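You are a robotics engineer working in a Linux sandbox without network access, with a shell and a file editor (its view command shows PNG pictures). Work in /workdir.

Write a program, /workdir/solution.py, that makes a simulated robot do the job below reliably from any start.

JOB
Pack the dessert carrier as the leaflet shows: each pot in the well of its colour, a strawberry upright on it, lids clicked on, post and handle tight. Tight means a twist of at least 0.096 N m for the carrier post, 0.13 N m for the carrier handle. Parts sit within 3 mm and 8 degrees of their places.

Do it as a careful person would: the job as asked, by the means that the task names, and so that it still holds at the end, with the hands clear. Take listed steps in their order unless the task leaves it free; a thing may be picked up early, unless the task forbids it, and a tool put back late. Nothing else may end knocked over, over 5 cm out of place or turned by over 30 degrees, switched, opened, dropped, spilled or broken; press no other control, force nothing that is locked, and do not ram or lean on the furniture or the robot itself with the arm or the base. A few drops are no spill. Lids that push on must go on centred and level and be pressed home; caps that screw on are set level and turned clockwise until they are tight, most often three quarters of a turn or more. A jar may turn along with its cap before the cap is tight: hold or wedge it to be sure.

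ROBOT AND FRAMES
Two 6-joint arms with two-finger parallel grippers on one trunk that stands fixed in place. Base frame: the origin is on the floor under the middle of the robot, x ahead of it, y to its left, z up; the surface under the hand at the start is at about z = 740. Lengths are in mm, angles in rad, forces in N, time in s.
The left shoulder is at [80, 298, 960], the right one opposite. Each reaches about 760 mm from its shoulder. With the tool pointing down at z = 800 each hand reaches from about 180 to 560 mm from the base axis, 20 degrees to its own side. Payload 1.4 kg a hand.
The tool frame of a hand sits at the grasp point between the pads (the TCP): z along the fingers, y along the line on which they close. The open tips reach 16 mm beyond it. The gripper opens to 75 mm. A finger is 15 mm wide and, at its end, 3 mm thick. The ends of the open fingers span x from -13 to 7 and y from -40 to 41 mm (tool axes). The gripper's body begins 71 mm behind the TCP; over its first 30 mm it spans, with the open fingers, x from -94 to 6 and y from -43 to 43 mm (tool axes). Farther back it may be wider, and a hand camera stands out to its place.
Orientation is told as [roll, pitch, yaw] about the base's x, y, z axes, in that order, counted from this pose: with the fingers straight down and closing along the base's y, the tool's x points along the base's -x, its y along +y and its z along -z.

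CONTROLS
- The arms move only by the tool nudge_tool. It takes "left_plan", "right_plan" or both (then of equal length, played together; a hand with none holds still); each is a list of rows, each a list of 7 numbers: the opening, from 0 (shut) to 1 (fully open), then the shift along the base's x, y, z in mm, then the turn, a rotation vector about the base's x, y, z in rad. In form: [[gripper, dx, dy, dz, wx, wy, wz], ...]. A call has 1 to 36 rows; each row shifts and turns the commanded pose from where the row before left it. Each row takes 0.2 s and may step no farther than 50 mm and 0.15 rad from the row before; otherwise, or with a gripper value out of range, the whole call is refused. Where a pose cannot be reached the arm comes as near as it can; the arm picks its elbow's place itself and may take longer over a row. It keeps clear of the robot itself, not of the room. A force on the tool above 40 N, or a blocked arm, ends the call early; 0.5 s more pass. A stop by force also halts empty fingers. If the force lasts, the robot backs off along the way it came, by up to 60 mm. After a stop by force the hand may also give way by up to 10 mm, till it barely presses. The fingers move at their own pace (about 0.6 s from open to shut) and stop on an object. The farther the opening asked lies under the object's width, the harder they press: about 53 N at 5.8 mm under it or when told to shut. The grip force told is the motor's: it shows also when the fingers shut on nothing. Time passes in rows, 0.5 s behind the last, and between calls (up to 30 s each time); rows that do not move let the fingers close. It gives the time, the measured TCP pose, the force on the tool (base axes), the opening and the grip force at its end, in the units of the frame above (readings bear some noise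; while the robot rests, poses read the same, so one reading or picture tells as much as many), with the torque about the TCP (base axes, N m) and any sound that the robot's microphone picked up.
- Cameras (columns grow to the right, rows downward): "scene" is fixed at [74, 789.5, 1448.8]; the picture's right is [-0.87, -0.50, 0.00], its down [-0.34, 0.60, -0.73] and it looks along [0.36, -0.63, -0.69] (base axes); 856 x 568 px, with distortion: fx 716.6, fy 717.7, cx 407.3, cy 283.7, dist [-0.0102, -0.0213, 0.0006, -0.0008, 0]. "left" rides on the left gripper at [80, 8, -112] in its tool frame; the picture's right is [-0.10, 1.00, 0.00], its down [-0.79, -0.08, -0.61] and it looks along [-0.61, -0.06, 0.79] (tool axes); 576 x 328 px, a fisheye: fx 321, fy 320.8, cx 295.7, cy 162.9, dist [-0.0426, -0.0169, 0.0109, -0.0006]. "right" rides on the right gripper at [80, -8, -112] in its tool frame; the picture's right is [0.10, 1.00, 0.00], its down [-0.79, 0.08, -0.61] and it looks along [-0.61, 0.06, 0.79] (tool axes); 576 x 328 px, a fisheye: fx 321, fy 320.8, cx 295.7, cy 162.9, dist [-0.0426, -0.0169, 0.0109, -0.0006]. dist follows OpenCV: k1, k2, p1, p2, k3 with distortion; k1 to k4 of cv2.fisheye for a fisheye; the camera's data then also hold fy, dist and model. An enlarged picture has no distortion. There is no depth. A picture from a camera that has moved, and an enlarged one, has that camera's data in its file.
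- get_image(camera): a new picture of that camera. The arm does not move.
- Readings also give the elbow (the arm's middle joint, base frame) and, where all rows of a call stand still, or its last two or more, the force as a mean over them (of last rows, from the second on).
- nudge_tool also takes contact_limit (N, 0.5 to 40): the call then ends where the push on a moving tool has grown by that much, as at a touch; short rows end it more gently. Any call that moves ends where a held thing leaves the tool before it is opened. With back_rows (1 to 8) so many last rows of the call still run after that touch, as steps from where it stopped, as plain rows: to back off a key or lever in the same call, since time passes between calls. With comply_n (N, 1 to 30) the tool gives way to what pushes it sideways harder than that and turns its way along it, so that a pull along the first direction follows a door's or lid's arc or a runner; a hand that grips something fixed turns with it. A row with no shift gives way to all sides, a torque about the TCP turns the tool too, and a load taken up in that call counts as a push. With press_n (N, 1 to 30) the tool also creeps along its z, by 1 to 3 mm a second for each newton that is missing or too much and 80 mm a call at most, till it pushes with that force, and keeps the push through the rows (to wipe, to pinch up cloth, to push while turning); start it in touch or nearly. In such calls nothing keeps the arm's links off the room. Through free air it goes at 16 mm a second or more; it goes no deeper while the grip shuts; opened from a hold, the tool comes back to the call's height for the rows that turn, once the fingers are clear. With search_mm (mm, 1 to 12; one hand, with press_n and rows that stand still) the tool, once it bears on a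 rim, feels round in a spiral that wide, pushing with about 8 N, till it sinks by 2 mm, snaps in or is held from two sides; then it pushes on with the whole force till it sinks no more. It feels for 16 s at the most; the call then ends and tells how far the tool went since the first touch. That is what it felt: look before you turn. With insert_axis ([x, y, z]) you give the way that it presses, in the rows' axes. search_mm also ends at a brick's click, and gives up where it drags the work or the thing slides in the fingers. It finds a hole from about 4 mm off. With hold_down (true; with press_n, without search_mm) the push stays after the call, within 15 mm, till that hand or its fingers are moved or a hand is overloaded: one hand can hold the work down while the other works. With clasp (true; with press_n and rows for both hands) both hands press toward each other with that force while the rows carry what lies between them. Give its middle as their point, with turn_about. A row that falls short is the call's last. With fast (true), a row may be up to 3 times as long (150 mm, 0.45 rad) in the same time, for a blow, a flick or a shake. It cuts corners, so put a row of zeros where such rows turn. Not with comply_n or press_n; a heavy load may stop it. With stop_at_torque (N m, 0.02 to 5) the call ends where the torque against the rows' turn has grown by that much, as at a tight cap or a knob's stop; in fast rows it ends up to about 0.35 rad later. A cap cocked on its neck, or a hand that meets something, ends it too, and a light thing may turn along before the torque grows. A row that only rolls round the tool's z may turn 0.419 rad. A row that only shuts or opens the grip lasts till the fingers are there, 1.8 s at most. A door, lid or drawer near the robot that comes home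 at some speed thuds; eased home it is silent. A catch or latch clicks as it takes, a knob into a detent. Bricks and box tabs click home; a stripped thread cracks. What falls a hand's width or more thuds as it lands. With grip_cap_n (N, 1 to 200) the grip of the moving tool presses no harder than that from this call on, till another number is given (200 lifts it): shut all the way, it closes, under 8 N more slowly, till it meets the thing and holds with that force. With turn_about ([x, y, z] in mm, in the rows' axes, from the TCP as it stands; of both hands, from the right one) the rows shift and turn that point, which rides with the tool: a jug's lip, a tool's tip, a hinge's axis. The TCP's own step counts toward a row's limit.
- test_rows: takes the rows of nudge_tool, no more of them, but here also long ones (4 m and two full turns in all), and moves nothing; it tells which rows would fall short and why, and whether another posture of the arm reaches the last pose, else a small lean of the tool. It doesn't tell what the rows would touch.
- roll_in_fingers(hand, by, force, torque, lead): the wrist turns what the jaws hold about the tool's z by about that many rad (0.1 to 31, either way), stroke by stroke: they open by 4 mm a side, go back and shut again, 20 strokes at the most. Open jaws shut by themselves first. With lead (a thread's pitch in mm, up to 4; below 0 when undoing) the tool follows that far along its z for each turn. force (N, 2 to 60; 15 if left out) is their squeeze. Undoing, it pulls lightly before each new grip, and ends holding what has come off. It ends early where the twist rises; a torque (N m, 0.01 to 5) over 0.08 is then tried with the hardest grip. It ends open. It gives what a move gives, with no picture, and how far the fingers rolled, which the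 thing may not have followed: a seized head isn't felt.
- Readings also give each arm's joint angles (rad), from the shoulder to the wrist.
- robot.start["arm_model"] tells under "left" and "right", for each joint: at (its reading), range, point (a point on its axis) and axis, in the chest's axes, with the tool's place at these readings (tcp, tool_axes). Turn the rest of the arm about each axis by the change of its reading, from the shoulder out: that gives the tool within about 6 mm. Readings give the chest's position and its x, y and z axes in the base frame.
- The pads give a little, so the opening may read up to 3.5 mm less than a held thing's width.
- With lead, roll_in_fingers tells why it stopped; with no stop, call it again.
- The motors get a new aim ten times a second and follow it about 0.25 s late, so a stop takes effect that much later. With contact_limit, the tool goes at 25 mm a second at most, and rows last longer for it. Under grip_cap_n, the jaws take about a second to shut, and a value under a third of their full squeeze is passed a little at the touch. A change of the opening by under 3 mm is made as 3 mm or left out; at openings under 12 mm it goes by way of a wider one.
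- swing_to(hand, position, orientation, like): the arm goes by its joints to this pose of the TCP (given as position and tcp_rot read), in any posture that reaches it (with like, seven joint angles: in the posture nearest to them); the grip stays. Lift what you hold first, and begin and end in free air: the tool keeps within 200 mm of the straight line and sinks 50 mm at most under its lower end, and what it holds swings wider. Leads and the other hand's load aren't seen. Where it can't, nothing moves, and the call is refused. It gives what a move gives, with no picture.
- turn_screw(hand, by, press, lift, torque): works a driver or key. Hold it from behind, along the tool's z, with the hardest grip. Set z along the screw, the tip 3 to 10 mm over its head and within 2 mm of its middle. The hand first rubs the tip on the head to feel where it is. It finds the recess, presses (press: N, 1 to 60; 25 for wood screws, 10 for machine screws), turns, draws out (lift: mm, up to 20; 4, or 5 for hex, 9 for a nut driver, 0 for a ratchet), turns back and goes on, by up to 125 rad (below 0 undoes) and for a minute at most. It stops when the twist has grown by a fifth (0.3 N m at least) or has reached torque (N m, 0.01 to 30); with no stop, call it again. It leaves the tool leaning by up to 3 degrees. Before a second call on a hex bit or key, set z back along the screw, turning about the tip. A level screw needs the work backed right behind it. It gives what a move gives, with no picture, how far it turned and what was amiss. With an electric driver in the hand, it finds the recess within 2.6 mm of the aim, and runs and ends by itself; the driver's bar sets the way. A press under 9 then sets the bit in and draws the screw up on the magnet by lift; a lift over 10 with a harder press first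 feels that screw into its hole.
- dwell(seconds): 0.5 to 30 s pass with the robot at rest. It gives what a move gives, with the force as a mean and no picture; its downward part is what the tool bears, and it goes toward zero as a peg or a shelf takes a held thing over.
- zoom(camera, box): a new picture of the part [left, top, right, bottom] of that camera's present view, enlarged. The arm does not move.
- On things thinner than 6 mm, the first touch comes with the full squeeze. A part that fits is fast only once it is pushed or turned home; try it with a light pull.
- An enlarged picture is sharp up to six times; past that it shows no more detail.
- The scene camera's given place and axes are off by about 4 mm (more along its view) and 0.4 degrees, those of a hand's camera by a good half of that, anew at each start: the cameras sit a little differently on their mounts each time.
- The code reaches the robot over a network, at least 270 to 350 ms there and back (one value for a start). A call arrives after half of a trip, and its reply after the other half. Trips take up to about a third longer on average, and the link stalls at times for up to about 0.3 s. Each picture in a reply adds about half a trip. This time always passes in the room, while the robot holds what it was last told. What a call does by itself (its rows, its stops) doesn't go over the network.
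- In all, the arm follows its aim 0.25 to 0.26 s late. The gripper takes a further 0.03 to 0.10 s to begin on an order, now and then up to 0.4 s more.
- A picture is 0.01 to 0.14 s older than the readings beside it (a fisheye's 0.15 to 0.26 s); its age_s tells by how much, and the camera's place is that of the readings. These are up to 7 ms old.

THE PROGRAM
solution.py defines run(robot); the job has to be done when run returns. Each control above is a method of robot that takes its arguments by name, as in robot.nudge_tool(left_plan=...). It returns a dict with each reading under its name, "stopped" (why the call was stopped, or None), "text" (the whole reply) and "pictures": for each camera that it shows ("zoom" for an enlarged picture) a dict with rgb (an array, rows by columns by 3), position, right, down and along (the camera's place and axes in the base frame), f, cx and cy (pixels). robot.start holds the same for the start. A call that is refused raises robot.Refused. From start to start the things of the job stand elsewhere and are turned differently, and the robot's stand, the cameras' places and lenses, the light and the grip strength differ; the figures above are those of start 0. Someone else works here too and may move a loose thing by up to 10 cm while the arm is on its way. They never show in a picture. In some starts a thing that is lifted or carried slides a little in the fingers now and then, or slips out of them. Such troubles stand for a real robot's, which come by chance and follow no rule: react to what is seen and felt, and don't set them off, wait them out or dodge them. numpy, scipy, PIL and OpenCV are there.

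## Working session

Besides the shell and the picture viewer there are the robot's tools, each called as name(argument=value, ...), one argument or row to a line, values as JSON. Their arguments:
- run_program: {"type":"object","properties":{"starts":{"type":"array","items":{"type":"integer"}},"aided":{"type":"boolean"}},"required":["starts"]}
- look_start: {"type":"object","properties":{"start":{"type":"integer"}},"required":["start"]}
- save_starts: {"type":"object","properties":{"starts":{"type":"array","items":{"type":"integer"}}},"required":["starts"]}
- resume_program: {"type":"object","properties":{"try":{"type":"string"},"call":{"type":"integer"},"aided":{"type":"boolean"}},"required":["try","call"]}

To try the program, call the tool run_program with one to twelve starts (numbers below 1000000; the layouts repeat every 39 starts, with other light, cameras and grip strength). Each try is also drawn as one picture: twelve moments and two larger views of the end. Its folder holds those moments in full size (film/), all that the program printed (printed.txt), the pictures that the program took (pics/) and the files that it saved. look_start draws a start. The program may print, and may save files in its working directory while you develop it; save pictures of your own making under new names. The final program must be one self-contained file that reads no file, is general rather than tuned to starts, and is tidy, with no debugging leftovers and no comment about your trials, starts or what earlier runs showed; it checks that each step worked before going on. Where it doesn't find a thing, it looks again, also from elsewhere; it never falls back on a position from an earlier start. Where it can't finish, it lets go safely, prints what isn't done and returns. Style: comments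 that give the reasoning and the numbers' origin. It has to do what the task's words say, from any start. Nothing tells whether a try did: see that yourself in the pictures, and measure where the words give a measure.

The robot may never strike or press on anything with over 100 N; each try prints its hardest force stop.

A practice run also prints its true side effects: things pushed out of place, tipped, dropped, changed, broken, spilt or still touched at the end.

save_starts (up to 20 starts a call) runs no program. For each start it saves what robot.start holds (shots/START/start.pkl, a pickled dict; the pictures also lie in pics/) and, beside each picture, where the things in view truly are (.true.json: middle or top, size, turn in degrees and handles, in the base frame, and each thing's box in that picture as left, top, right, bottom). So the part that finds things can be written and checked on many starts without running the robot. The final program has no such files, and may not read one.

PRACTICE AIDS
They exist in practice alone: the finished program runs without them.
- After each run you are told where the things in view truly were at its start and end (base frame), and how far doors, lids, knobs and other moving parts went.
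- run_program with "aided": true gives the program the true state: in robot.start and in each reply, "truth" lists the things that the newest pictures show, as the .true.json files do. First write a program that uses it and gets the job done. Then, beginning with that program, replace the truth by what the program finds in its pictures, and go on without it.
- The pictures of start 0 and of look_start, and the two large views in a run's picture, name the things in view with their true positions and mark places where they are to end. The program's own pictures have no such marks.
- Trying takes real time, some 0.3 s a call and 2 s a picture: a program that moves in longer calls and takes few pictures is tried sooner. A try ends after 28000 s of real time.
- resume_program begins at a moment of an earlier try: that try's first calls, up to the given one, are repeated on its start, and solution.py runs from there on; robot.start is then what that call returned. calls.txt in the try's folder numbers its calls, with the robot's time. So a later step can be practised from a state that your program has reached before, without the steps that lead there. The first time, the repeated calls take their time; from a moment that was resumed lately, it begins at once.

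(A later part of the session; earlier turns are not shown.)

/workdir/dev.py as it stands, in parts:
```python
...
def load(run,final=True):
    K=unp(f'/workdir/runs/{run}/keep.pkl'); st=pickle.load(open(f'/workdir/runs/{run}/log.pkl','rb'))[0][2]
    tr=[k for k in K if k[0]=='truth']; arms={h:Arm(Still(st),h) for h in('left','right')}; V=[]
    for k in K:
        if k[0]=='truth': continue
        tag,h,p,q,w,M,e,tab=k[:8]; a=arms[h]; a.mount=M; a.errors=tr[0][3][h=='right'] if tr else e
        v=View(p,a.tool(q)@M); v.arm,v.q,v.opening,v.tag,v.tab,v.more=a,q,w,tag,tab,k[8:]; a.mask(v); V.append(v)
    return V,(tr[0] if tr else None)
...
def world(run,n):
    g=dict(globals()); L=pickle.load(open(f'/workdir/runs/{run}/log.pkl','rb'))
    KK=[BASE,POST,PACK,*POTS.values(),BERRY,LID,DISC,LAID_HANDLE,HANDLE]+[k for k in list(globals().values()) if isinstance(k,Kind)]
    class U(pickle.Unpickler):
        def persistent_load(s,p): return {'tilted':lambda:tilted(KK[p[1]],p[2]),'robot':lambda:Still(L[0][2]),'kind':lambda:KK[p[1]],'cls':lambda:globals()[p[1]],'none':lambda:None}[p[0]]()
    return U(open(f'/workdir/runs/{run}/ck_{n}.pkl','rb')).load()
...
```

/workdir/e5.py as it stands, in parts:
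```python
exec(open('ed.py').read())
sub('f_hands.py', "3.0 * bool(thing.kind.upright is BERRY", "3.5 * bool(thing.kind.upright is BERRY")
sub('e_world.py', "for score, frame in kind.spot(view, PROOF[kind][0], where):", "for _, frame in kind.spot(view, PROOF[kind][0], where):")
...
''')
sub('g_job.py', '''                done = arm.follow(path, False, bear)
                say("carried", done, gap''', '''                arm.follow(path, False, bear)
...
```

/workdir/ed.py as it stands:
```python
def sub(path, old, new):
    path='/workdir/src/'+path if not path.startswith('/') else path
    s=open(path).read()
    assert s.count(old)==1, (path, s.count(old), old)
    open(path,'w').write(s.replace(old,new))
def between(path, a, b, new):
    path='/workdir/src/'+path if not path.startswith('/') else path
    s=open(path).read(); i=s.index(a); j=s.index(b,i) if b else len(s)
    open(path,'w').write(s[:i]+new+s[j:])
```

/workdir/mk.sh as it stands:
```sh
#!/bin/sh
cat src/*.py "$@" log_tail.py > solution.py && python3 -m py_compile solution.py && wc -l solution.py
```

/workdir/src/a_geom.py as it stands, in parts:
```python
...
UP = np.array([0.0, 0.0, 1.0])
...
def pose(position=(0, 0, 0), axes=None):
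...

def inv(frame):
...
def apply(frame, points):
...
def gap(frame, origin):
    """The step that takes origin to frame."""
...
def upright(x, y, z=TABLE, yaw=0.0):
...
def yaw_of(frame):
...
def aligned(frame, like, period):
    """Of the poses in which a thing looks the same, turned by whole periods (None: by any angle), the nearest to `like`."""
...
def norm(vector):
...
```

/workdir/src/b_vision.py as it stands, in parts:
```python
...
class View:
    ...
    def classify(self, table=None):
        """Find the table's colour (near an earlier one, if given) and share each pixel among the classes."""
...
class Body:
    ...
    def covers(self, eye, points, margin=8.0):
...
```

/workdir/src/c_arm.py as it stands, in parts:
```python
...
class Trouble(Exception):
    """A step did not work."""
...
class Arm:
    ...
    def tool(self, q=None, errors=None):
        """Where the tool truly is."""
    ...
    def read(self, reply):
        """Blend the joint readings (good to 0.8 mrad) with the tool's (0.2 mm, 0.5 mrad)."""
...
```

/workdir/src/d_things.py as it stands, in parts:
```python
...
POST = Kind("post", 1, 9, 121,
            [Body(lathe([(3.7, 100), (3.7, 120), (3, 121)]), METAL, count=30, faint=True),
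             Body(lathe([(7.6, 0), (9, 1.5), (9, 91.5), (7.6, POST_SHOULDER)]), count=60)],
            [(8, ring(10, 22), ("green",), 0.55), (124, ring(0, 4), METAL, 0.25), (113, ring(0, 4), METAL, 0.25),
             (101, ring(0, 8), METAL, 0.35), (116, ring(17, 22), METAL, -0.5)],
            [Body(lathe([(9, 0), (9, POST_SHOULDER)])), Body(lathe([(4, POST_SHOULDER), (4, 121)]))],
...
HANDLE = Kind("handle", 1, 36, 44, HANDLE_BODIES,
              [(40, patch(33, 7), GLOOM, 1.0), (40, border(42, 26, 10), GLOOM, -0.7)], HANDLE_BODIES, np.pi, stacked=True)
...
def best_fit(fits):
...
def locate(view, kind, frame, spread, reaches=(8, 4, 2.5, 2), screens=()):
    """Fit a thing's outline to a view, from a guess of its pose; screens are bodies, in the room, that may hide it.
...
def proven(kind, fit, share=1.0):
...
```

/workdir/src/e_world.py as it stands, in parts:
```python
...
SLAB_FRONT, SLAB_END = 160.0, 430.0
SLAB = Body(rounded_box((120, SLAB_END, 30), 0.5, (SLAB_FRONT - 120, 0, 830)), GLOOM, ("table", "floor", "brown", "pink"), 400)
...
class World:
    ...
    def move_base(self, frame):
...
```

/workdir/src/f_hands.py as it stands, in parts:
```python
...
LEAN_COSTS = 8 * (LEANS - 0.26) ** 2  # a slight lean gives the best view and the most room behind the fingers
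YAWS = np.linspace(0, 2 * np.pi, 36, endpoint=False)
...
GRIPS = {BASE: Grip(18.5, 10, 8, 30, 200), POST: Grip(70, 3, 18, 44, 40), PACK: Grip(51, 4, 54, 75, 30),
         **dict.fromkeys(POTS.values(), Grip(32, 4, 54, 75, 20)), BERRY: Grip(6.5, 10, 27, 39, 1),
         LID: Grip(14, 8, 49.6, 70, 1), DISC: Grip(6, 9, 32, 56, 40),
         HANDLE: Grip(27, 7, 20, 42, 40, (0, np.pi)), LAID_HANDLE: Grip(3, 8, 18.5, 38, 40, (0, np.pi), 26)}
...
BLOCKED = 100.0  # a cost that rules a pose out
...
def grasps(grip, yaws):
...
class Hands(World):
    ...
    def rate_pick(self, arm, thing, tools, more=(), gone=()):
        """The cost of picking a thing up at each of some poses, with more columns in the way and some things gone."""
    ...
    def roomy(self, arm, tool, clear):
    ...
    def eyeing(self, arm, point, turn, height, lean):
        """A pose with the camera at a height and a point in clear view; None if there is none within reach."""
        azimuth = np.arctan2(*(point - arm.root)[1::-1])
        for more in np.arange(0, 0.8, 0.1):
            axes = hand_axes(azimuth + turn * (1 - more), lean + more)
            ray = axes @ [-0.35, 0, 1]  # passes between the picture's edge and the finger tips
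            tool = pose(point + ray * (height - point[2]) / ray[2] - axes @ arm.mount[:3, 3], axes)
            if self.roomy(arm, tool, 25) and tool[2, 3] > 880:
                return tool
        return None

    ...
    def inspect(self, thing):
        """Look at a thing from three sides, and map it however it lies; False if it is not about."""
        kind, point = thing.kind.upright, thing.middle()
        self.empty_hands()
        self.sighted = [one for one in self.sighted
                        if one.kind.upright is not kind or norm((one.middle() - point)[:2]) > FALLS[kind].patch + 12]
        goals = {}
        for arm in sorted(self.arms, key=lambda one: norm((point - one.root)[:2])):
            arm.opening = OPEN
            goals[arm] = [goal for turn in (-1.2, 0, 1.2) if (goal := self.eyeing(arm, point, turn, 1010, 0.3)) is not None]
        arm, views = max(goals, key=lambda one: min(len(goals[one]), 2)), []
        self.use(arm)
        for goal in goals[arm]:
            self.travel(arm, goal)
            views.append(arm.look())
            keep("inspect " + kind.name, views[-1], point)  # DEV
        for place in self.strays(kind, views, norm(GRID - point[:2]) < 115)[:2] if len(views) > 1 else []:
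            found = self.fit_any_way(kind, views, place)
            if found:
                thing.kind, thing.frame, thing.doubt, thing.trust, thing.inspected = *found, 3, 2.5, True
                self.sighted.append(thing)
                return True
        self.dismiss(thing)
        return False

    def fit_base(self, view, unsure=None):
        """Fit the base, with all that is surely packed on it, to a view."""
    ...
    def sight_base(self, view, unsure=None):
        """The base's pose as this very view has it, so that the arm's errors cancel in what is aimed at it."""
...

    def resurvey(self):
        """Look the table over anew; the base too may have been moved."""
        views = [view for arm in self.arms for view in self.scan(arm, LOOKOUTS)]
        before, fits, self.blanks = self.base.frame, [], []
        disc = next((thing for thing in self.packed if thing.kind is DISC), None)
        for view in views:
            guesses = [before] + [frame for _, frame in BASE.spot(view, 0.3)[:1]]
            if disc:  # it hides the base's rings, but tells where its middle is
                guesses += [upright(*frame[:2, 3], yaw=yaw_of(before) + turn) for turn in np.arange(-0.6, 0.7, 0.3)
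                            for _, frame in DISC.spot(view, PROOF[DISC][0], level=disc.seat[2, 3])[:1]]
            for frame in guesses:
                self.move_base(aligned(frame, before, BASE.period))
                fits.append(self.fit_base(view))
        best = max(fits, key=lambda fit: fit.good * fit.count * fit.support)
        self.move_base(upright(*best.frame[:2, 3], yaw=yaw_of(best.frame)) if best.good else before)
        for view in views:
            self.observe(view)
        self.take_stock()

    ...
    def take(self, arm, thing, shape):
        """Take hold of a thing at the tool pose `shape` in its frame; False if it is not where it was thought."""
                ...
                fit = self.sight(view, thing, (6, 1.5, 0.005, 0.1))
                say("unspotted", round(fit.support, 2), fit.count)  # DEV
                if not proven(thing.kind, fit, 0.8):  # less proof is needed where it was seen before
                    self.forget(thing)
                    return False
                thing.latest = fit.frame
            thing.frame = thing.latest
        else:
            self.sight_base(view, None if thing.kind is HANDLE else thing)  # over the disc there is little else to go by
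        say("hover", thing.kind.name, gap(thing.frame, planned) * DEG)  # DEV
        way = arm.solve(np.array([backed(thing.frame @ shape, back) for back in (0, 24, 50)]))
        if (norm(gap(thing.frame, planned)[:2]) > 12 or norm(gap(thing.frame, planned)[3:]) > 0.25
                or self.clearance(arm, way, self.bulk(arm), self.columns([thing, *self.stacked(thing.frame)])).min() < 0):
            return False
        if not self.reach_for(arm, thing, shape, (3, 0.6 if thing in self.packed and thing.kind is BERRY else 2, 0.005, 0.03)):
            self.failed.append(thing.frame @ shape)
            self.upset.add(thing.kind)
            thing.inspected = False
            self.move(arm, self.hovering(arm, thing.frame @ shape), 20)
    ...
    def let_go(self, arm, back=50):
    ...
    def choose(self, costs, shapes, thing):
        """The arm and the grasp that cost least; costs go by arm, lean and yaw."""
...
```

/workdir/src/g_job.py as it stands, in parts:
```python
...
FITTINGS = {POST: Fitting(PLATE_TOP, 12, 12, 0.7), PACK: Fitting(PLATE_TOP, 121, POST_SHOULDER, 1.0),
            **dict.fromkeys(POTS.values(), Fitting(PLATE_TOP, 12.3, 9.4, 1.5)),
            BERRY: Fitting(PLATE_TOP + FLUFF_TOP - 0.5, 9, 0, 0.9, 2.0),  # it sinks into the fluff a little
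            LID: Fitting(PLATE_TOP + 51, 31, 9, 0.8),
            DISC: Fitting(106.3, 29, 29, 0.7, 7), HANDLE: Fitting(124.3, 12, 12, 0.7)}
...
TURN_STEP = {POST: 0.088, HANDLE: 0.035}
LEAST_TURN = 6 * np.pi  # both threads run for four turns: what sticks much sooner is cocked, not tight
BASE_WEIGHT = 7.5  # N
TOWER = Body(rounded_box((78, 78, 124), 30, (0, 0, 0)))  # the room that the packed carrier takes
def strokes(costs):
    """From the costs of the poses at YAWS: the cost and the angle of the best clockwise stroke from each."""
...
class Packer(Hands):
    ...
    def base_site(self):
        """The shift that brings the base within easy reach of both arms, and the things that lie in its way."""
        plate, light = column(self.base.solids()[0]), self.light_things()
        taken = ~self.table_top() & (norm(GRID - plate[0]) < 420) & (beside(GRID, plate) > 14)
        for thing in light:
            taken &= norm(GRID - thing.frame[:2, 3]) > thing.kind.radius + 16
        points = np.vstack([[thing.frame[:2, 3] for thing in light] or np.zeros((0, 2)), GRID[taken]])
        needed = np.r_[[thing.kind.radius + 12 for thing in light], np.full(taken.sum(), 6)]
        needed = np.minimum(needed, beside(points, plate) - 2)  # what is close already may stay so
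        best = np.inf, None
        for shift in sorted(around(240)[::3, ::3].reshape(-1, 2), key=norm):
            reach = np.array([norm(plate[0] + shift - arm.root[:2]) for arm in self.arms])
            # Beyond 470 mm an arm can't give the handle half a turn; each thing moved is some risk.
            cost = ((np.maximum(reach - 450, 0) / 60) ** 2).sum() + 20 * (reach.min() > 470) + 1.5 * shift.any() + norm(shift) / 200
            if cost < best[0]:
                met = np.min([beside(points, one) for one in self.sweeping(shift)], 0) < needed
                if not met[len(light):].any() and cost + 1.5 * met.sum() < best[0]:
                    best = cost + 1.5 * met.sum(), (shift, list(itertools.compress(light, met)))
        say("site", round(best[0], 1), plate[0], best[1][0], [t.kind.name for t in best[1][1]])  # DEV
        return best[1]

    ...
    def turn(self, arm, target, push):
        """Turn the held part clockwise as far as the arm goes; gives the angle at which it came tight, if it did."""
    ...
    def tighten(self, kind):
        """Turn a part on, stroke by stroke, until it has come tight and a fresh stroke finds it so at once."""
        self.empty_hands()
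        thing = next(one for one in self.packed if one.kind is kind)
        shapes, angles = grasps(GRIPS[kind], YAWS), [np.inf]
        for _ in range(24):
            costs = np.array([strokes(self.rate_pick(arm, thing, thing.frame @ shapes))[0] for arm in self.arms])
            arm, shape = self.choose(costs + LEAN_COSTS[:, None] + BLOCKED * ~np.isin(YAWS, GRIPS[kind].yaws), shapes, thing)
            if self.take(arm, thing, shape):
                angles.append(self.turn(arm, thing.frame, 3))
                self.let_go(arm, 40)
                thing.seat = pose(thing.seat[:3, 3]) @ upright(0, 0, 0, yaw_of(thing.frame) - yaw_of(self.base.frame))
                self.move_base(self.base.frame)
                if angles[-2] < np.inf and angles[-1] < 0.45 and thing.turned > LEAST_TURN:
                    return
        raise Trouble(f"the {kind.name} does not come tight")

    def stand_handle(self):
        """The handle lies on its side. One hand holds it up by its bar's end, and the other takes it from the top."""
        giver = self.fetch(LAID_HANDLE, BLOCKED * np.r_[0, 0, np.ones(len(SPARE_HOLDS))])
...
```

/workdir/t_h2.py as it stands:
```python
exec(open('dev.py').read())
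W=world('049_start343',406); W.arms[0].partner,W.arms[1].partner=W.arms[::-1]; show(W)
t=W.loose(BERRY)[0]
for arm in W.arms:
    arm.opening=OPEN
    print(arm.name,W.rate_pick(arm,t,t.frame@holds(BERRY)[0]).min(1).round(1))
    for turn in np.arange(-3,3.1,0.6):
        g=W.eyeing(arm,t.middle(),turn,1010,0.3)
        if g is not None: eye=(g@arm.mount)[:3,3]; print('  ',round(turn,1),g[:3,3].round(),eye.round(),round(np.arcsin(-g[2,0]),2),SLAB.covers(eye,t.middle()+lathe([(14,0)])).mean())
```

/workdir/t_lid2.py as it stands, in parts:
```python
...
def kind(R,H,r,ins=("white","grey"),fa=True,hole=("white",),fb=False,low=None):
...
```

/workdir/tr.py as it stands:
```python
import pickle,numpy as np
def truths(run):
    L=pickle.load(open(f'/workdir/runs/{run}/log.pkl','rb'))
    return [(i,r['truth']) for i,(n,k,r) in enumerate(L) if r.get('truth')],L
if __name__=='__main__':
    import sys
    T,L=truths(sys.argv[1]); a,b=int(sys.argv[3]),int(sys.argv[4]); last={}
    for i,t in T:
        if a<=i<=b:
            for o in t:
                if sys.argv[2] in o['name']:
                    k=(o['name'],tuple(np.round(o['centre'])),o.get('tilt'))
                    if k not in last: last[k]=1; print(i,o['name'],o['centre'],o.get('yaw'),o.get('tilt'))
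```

```bash
cd /workdir && cp -r src src_bak49 && cat > e6.py <<'EOF'
exec(open('ed.py').read())
sub('g_job.py', '''LEAST_TURN = 6 * np.pi  # both threads run for four turns: what sticks much sooner is cocked, not tight
''', '''# Both threads run for four turns; a stop before that comes from the joints' friction. The smooth post slips a little.
TURNS = {POST: 3.9, HANDLE: 4.0}
THREAD_PITCH = 1.25  # mm
''')
between('g_job.py', '''        shapes, angles = grasps(GRIPS[kind], YAWS), [np.inf]''', '''        raise Trouble(f"the {kind.name} does not come tight")''',
'''        shapes, angles = grasps(GRIPS[kind], YAWS), [np.inf]
        for _ in range(40):
            to_go = TURNS[kind] - thing.turned / (2 * np.pi)
            thing.seat[2, 3] = FITTINGS[kind].seat + THREAD_PITCH * max(to_go, 0)
            self.move_base(self.base.frame)
            # If the part has spun by itself the count is short, and it takes four strokes in a row to be sure.
            if (to_go < 0 and angles[-1] < 0.25 and angles[-2] < np.inf) or (to_go < 1.5 and max(angles[-4:]) < 0.3):
                return
            costs = np.array([strokes(self.rate_pick(arm, thing, thing.frame @ shapes))[0] for arm in self.arms])
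            arm, shape = self.choose(costs + LEAN_COSTS[:, None] + BLOCKED * ~np.isin(YAWS, GRIPS[kind].yaws), shapes, thing)
            if self.take(arm, thing, shape):
                angles.append(self.turn(arm, thing.frame, 3))
                self.let_go(arm, 40)
                thing.seat = pose(thing.seat[:3, 3]) @ upright(0, 0, 0, yaw_of(thing.frame) - yaw_of(self.base.frame))
''')
sub('g_job.py', '''            # Beyond 470 mm an arm can't give the handle half a turn; each thing moved is some risk.
            cost = ((np.maximum(reach - 450, 0) / 60) ** 2).sum() + 20 * (reach.min() > 470) + 1.5 * shift.any() + norm(shift) / 200
''', '''            # Beyond 400 mm an arm can't give the handle half a turn; each thing moved is some risk.
            cost = (((np.maximum(reach - 450, 0) / 60) ** 2).sum() + (max(reach.min() - 400, 0) / 20) ** 2
                    + 1.5 * shift.any() + norm(shift) / 200)
''')
sub('f_hands.py', '''        else:
            self.sight_base(view, None if thing.kind is HANDLE else thing)  # over the disc there is little else to go by
''', '''        elif thing.kind is HANDLE:
            self.sight_bar(view, thing)
            self.sight_base(view)  # the handle counts too: over the disc there is little else to go by
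        else:
            self.sight_base(view, thing)
''')
sub('f_hands.py', '''    def resurvey(self):''', '''    def sight_bar(self, view, handle):
        """Find which way the handle's bar points: loose on its thread, it spins at a touch."""
        fit = best_fit(locate(view, HANDLE, handle.frame @ upright(0, 0, 0, yaw), (4, 2, 0.005, 0.15), (10, 6, 3, 2))
                       for yaw in np.linspace(-1.4, 1.4, 9))
        spin = gap(aligned(fit.frame, handle.frame, HANDLE.period), handle.frame)[5]
        say("bar", round(fit.support, 2), fit.count, round(np.degrees(spin)))  # DEV
        if proven(HANDLE, fit):
            handle.seat = handle.seat @ upright(0, 0, 0, spin)
            self.move_base(self.base.frame)

    def resurvey(self):''')
sub('f_hands.py', '''            if self.roomy(arm, tool, 25) and tool[2, 3] > 880:
                return tool
''', '''            eye = apply(tool, arm.mount[:3, 3])
            if self.roomy(arm, tool, 25) and tool[2, 3] > 880 and not (eye[0] < SLAB_FRONT and SLAB.covers(eye, point[None]).any()):
                return tool
''')
sub('f_hands.py', '''            goals[arm] = [goal for turn in (-1.2, 0, 1.2) if (goal := self.eyeing(arm, point, turn, 1010, 0.3)) is not None]
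''', '''            sides = {turn: self.eyeing(arm, point, turn, 1010, 0.3) for turn in (-1.2, 1.2, 0, -0.6, 0.6)}
            goals[arm] = [sides[turn] for turn in sorted([turn for turn in sides if sides[turn] is not None][:3])]
''')
EOF
python3 e6.py; grep -n "def aligned" -A8 src/a_geom.py; python3 - <<'EOF'
from tr import *
T,L=truths('049_start342'); last=None
for i,t in T:
    for o in t:
        if 'post' in o['name'] and o['centre'][2]>812 and i<260 and (o['centre'][2])!=last: last=(o['centre'][2]); print((i,last),end=' ')
EOF
cat > t_h5.py <<'EOF'
exec(open('dev.py').read())
def say(*a): print(*a,end=' ')
for run,n,sel in (('049_start340',722,None),('049_start345',761,None)):
    ck=max(k for k in [int(p.split('_')[-1][:-4]) for p in glob.glob(f'runs/{run}/ck_*')] if k<=n)
    W=world(run,ck); W.arms[0].partner,W.arms[1].partner=W.arms[::-1]
    V,_=load(run); h=[t for t in W.packed if t.kind is HANDLE][0]
    for v in V: v.n,v.tag=v.tag.split(' ',1); v.n=int(v.n)
    for v in [v for v in V if v.n>n and v.tag=='hover handle'][:12]:
        v.classify(v.tab); v.arm.held=None
        W.base.frame=v.more[0]@inv(pose(UP*124.3)@upright(0,0,0,yaw_of(v.more[0])-yaw_of(W.base.frame))); h.seat=inv(W.base.frame)@v.more[0]; h.seat[2,3]=124.3+4.5; W.move_base(W.base.frame)
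        print(run,v.n,end=' '); t=time.time(); W.sight_bar(v,h); f=W.fit_base(v); print(round(time.time()-t,1))
EOF
python3 t_h5.py | cut -c1-110; python3 t_h2.py | cut -c1-200 | tail -6
```

```text
73:def aligned(frame, like, period):
74-    """Of the poses in which a thing looks the same, turned by whole periods (None: by any angle), the nearest to `like`."""
75-    turn = yaw_of(frame) - yaw_of(like)
76-    return frame @ upright(0, 0, 0, (wrap(turn, period) if period else 0) - turn)
77-
78-
79-def norm(vector):
80-    return np.linalg.norm(vector, axis=-1)
81-
(57, 844.0) (58, 839.0) (60, 844.0) (61, 835.0) (62, 833.0) (66, 821.0) (84, 820.0) (97, 819.0) (123, 818.0) (136, 817.0) (162, 816.0) 049_start340 725 bar 0.7 35 0 base 0.59 63 [-1.66  0.9   1.61  0.05 -0.11  0.11] [0.87 1.49 1.06 0.33 0.3  0.6
049_start340 730 bar 0.71 34 0 base 0.6 62 [-0.15  0.02  1.48  0.1  -0.1   0.13] [0.88 1.48 1.05 0.35 0.3  0.5
049_start340 736 bar 1.0 51 0 base 0.8 110 [ 1.09 -3.29  2.5  -0.23 -0.04  0.45] [0.58 0.68 0.82 0.3  0.23 0.5
049_start340 749 bar 0.69 34 0 base 0.69 74 [-1.13  2.41  1.73  0.08  0.03  0.15] [0.87 1.33 0.94 0.31 0.26 0.
049_start340 754 bar 0.73 35 1 base 0.59 214 [ 0.32  0.86  1.52  0.15 -0.06 -0.09] [0.43 1.   0.57 0.29 0.19 0
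049_start340 769 bar 1.0 70 55 base 0.88 119 [ 1.97  0.19  0.8  -0.2  -0.13 -0.32] [0.98 0.53 0.66 0.21 0.23 0
049_start340 774 bar 0.94 66 59 base 0.86 115 [ 1.29 -0.27  0.89 -0.21 -0.15 -0.31] [1.05 0.59 0.77 0.23 0.23 
049_start340 779 bar 1.0 68 69 base 0.76 154 [ 1.28 -0.04  2.04 -0.22 -0.11  0.1 ] [0.94 0.49 0.51 0.23 0.31 0
049_start340 784 bar 1.0 72 90 base 0.91 115 [ 0.13  1.02  0.81 -0.14 -0.14 -0.25] [1.19 0.6  0.75 0.22 0.32 0
049_start340 816 bar 0.99 71 -89 base 0.89 115 [ 1.85 -0.34  0.48 -0.17 -0.11 -0.43] [1.09 0.53 0.64 0.21 0.31
049_start340 848 bar 1.0 72 -90 base 0.9 117 [ 2.52 -0.16  1.19 -0.17 -0.07 -0.31] [1.14 0.52 0.7  0.22 0.31 0
049_start340 880 bar 1.0 72 -90 base 0.89 116 [ 3.14 -0.16  1.19 -0.16 -0.04 -0.33] [1.14 0.51 0.7  0.21 0.31 
049_start345 764 bar 0.69 29 0 base 0.74 75 [-1.93  1.71  3.14  0.03  0.03  0.53] [0.72 1.13 0.88 0.3  0.26 0.
049_start345 770 bar 1.0 41 0 base 0.9 94 [-0.4  -1.63  2.35 -0.3   0.12 -0.38] [0.48 0.98 0.64 0.27 0.2  0.67
049_start345 785 bar 0.67 26 0 base 0.73 74 [0.57 2.3  3.18 0.03 0.07 0.65] [0.68 1.12 0.8  0.3  0.24 0.65] 0.
049_start345 791 bar 1.0 44 0 base 0.88 92 [-0.31 -1.01  2.26 -0.3   0.12 -0.38] [0.57 1.06 0.72 0.25 0.21 0.6
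049_start345 806 bar 0.77 33 0 base 0.8 82 [0.3  1.91 3.56 0.02 0.14 0.28] [0.71 1.09 0.8  0.26 0.23 0.69] 0.5
049_start345 811 bar 0.72 33 0 base 0.6 113 [ 1.34  1.09  4.17  0.04 -0.08 -0.13] [0.53 1.01 0.61 0.33 0.23 0.
049_start345 827 bar 1.0 45 0 base 0.9 94 [-0.28 -2.54  1.36 -0.32 -0.1  -0.45] [1.02 0.47 0.68 0.2  0.24 0.67
049_start345 840 bar 1.0 46 0 base 0.81 85 [-1.32  0.18  1.96 -0.27  0.14 -0.51] [0.52 1.12 0.77 0.29 0.21 0.6
049_start345 854 bar 0.73 35 0 base 0.59 94 [ 1.18  3.2   4.47  0.09 -0.02  0.18] [0.76 1.43 0.87 0.35 0.25 0.
049_start345 868 bar 1.0 46 0 base 0.73 82 [-0.83 -1.84  2.44 -0.25 -0.14 -0.63] [0.92 0.76 0.71 0.24 0.24 0.6
049_start345 881 bar 1.0 46 0 base 0.72 74 [-0.82  0.08  2.3  -0.24  0.07 -0.62] [0.51 1.15 0.78 0.36 0.21 0.7
049_start345 894 bar 0.69 31 0 base 0.57 94 [ 1.06  2.69  4.56  0.1  -0.19  0.18] [0.69 1.23 0.77 0.37 0.28 0.
left [  0.    0.    1.8 100.  100.  100.  100.  100.  100.  100.  100.  100. ]
   1.2 [192. 233. 925.] [ 148.  127. 1010.] 0.3 0.0
right [100.  100.  100.  100.  100.  100.  100.  100.  100.    3.8   3.  100. ]
   0.0 [175. 201. 939.] [ 154.   81. 1010.] 0.4 0.0
   0.6 [238. 153. 951.] [ 276.   31. 1010.] 0.5 0.0
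   1.2 [323. 124. 964.] [ 405.   19. 1010.] 0.6 0.0
```

```bash
cd /workdir && python3 modes.py "{}" 5 && ./mk.sh ex12.py && python3 -c "import ast;ast.parse(open('solution.py').read());print('ok')" && wc -l solution.py src/*.py && grep -n "def sight_bar" solution.py
```

```text
2669 solution.py
ok
  2669 solution.py
    86 src/a_geom.py
   288 src/b_vision.py
   409 src/c_arm.py
   221 src/d_things.py
   386 src/e_world.py
   710 src/f_hands.py
   371 src/g_job.py
    77 src/h_run.py
  5217 total
1759:    def sight_bar(self, view, handle):
```

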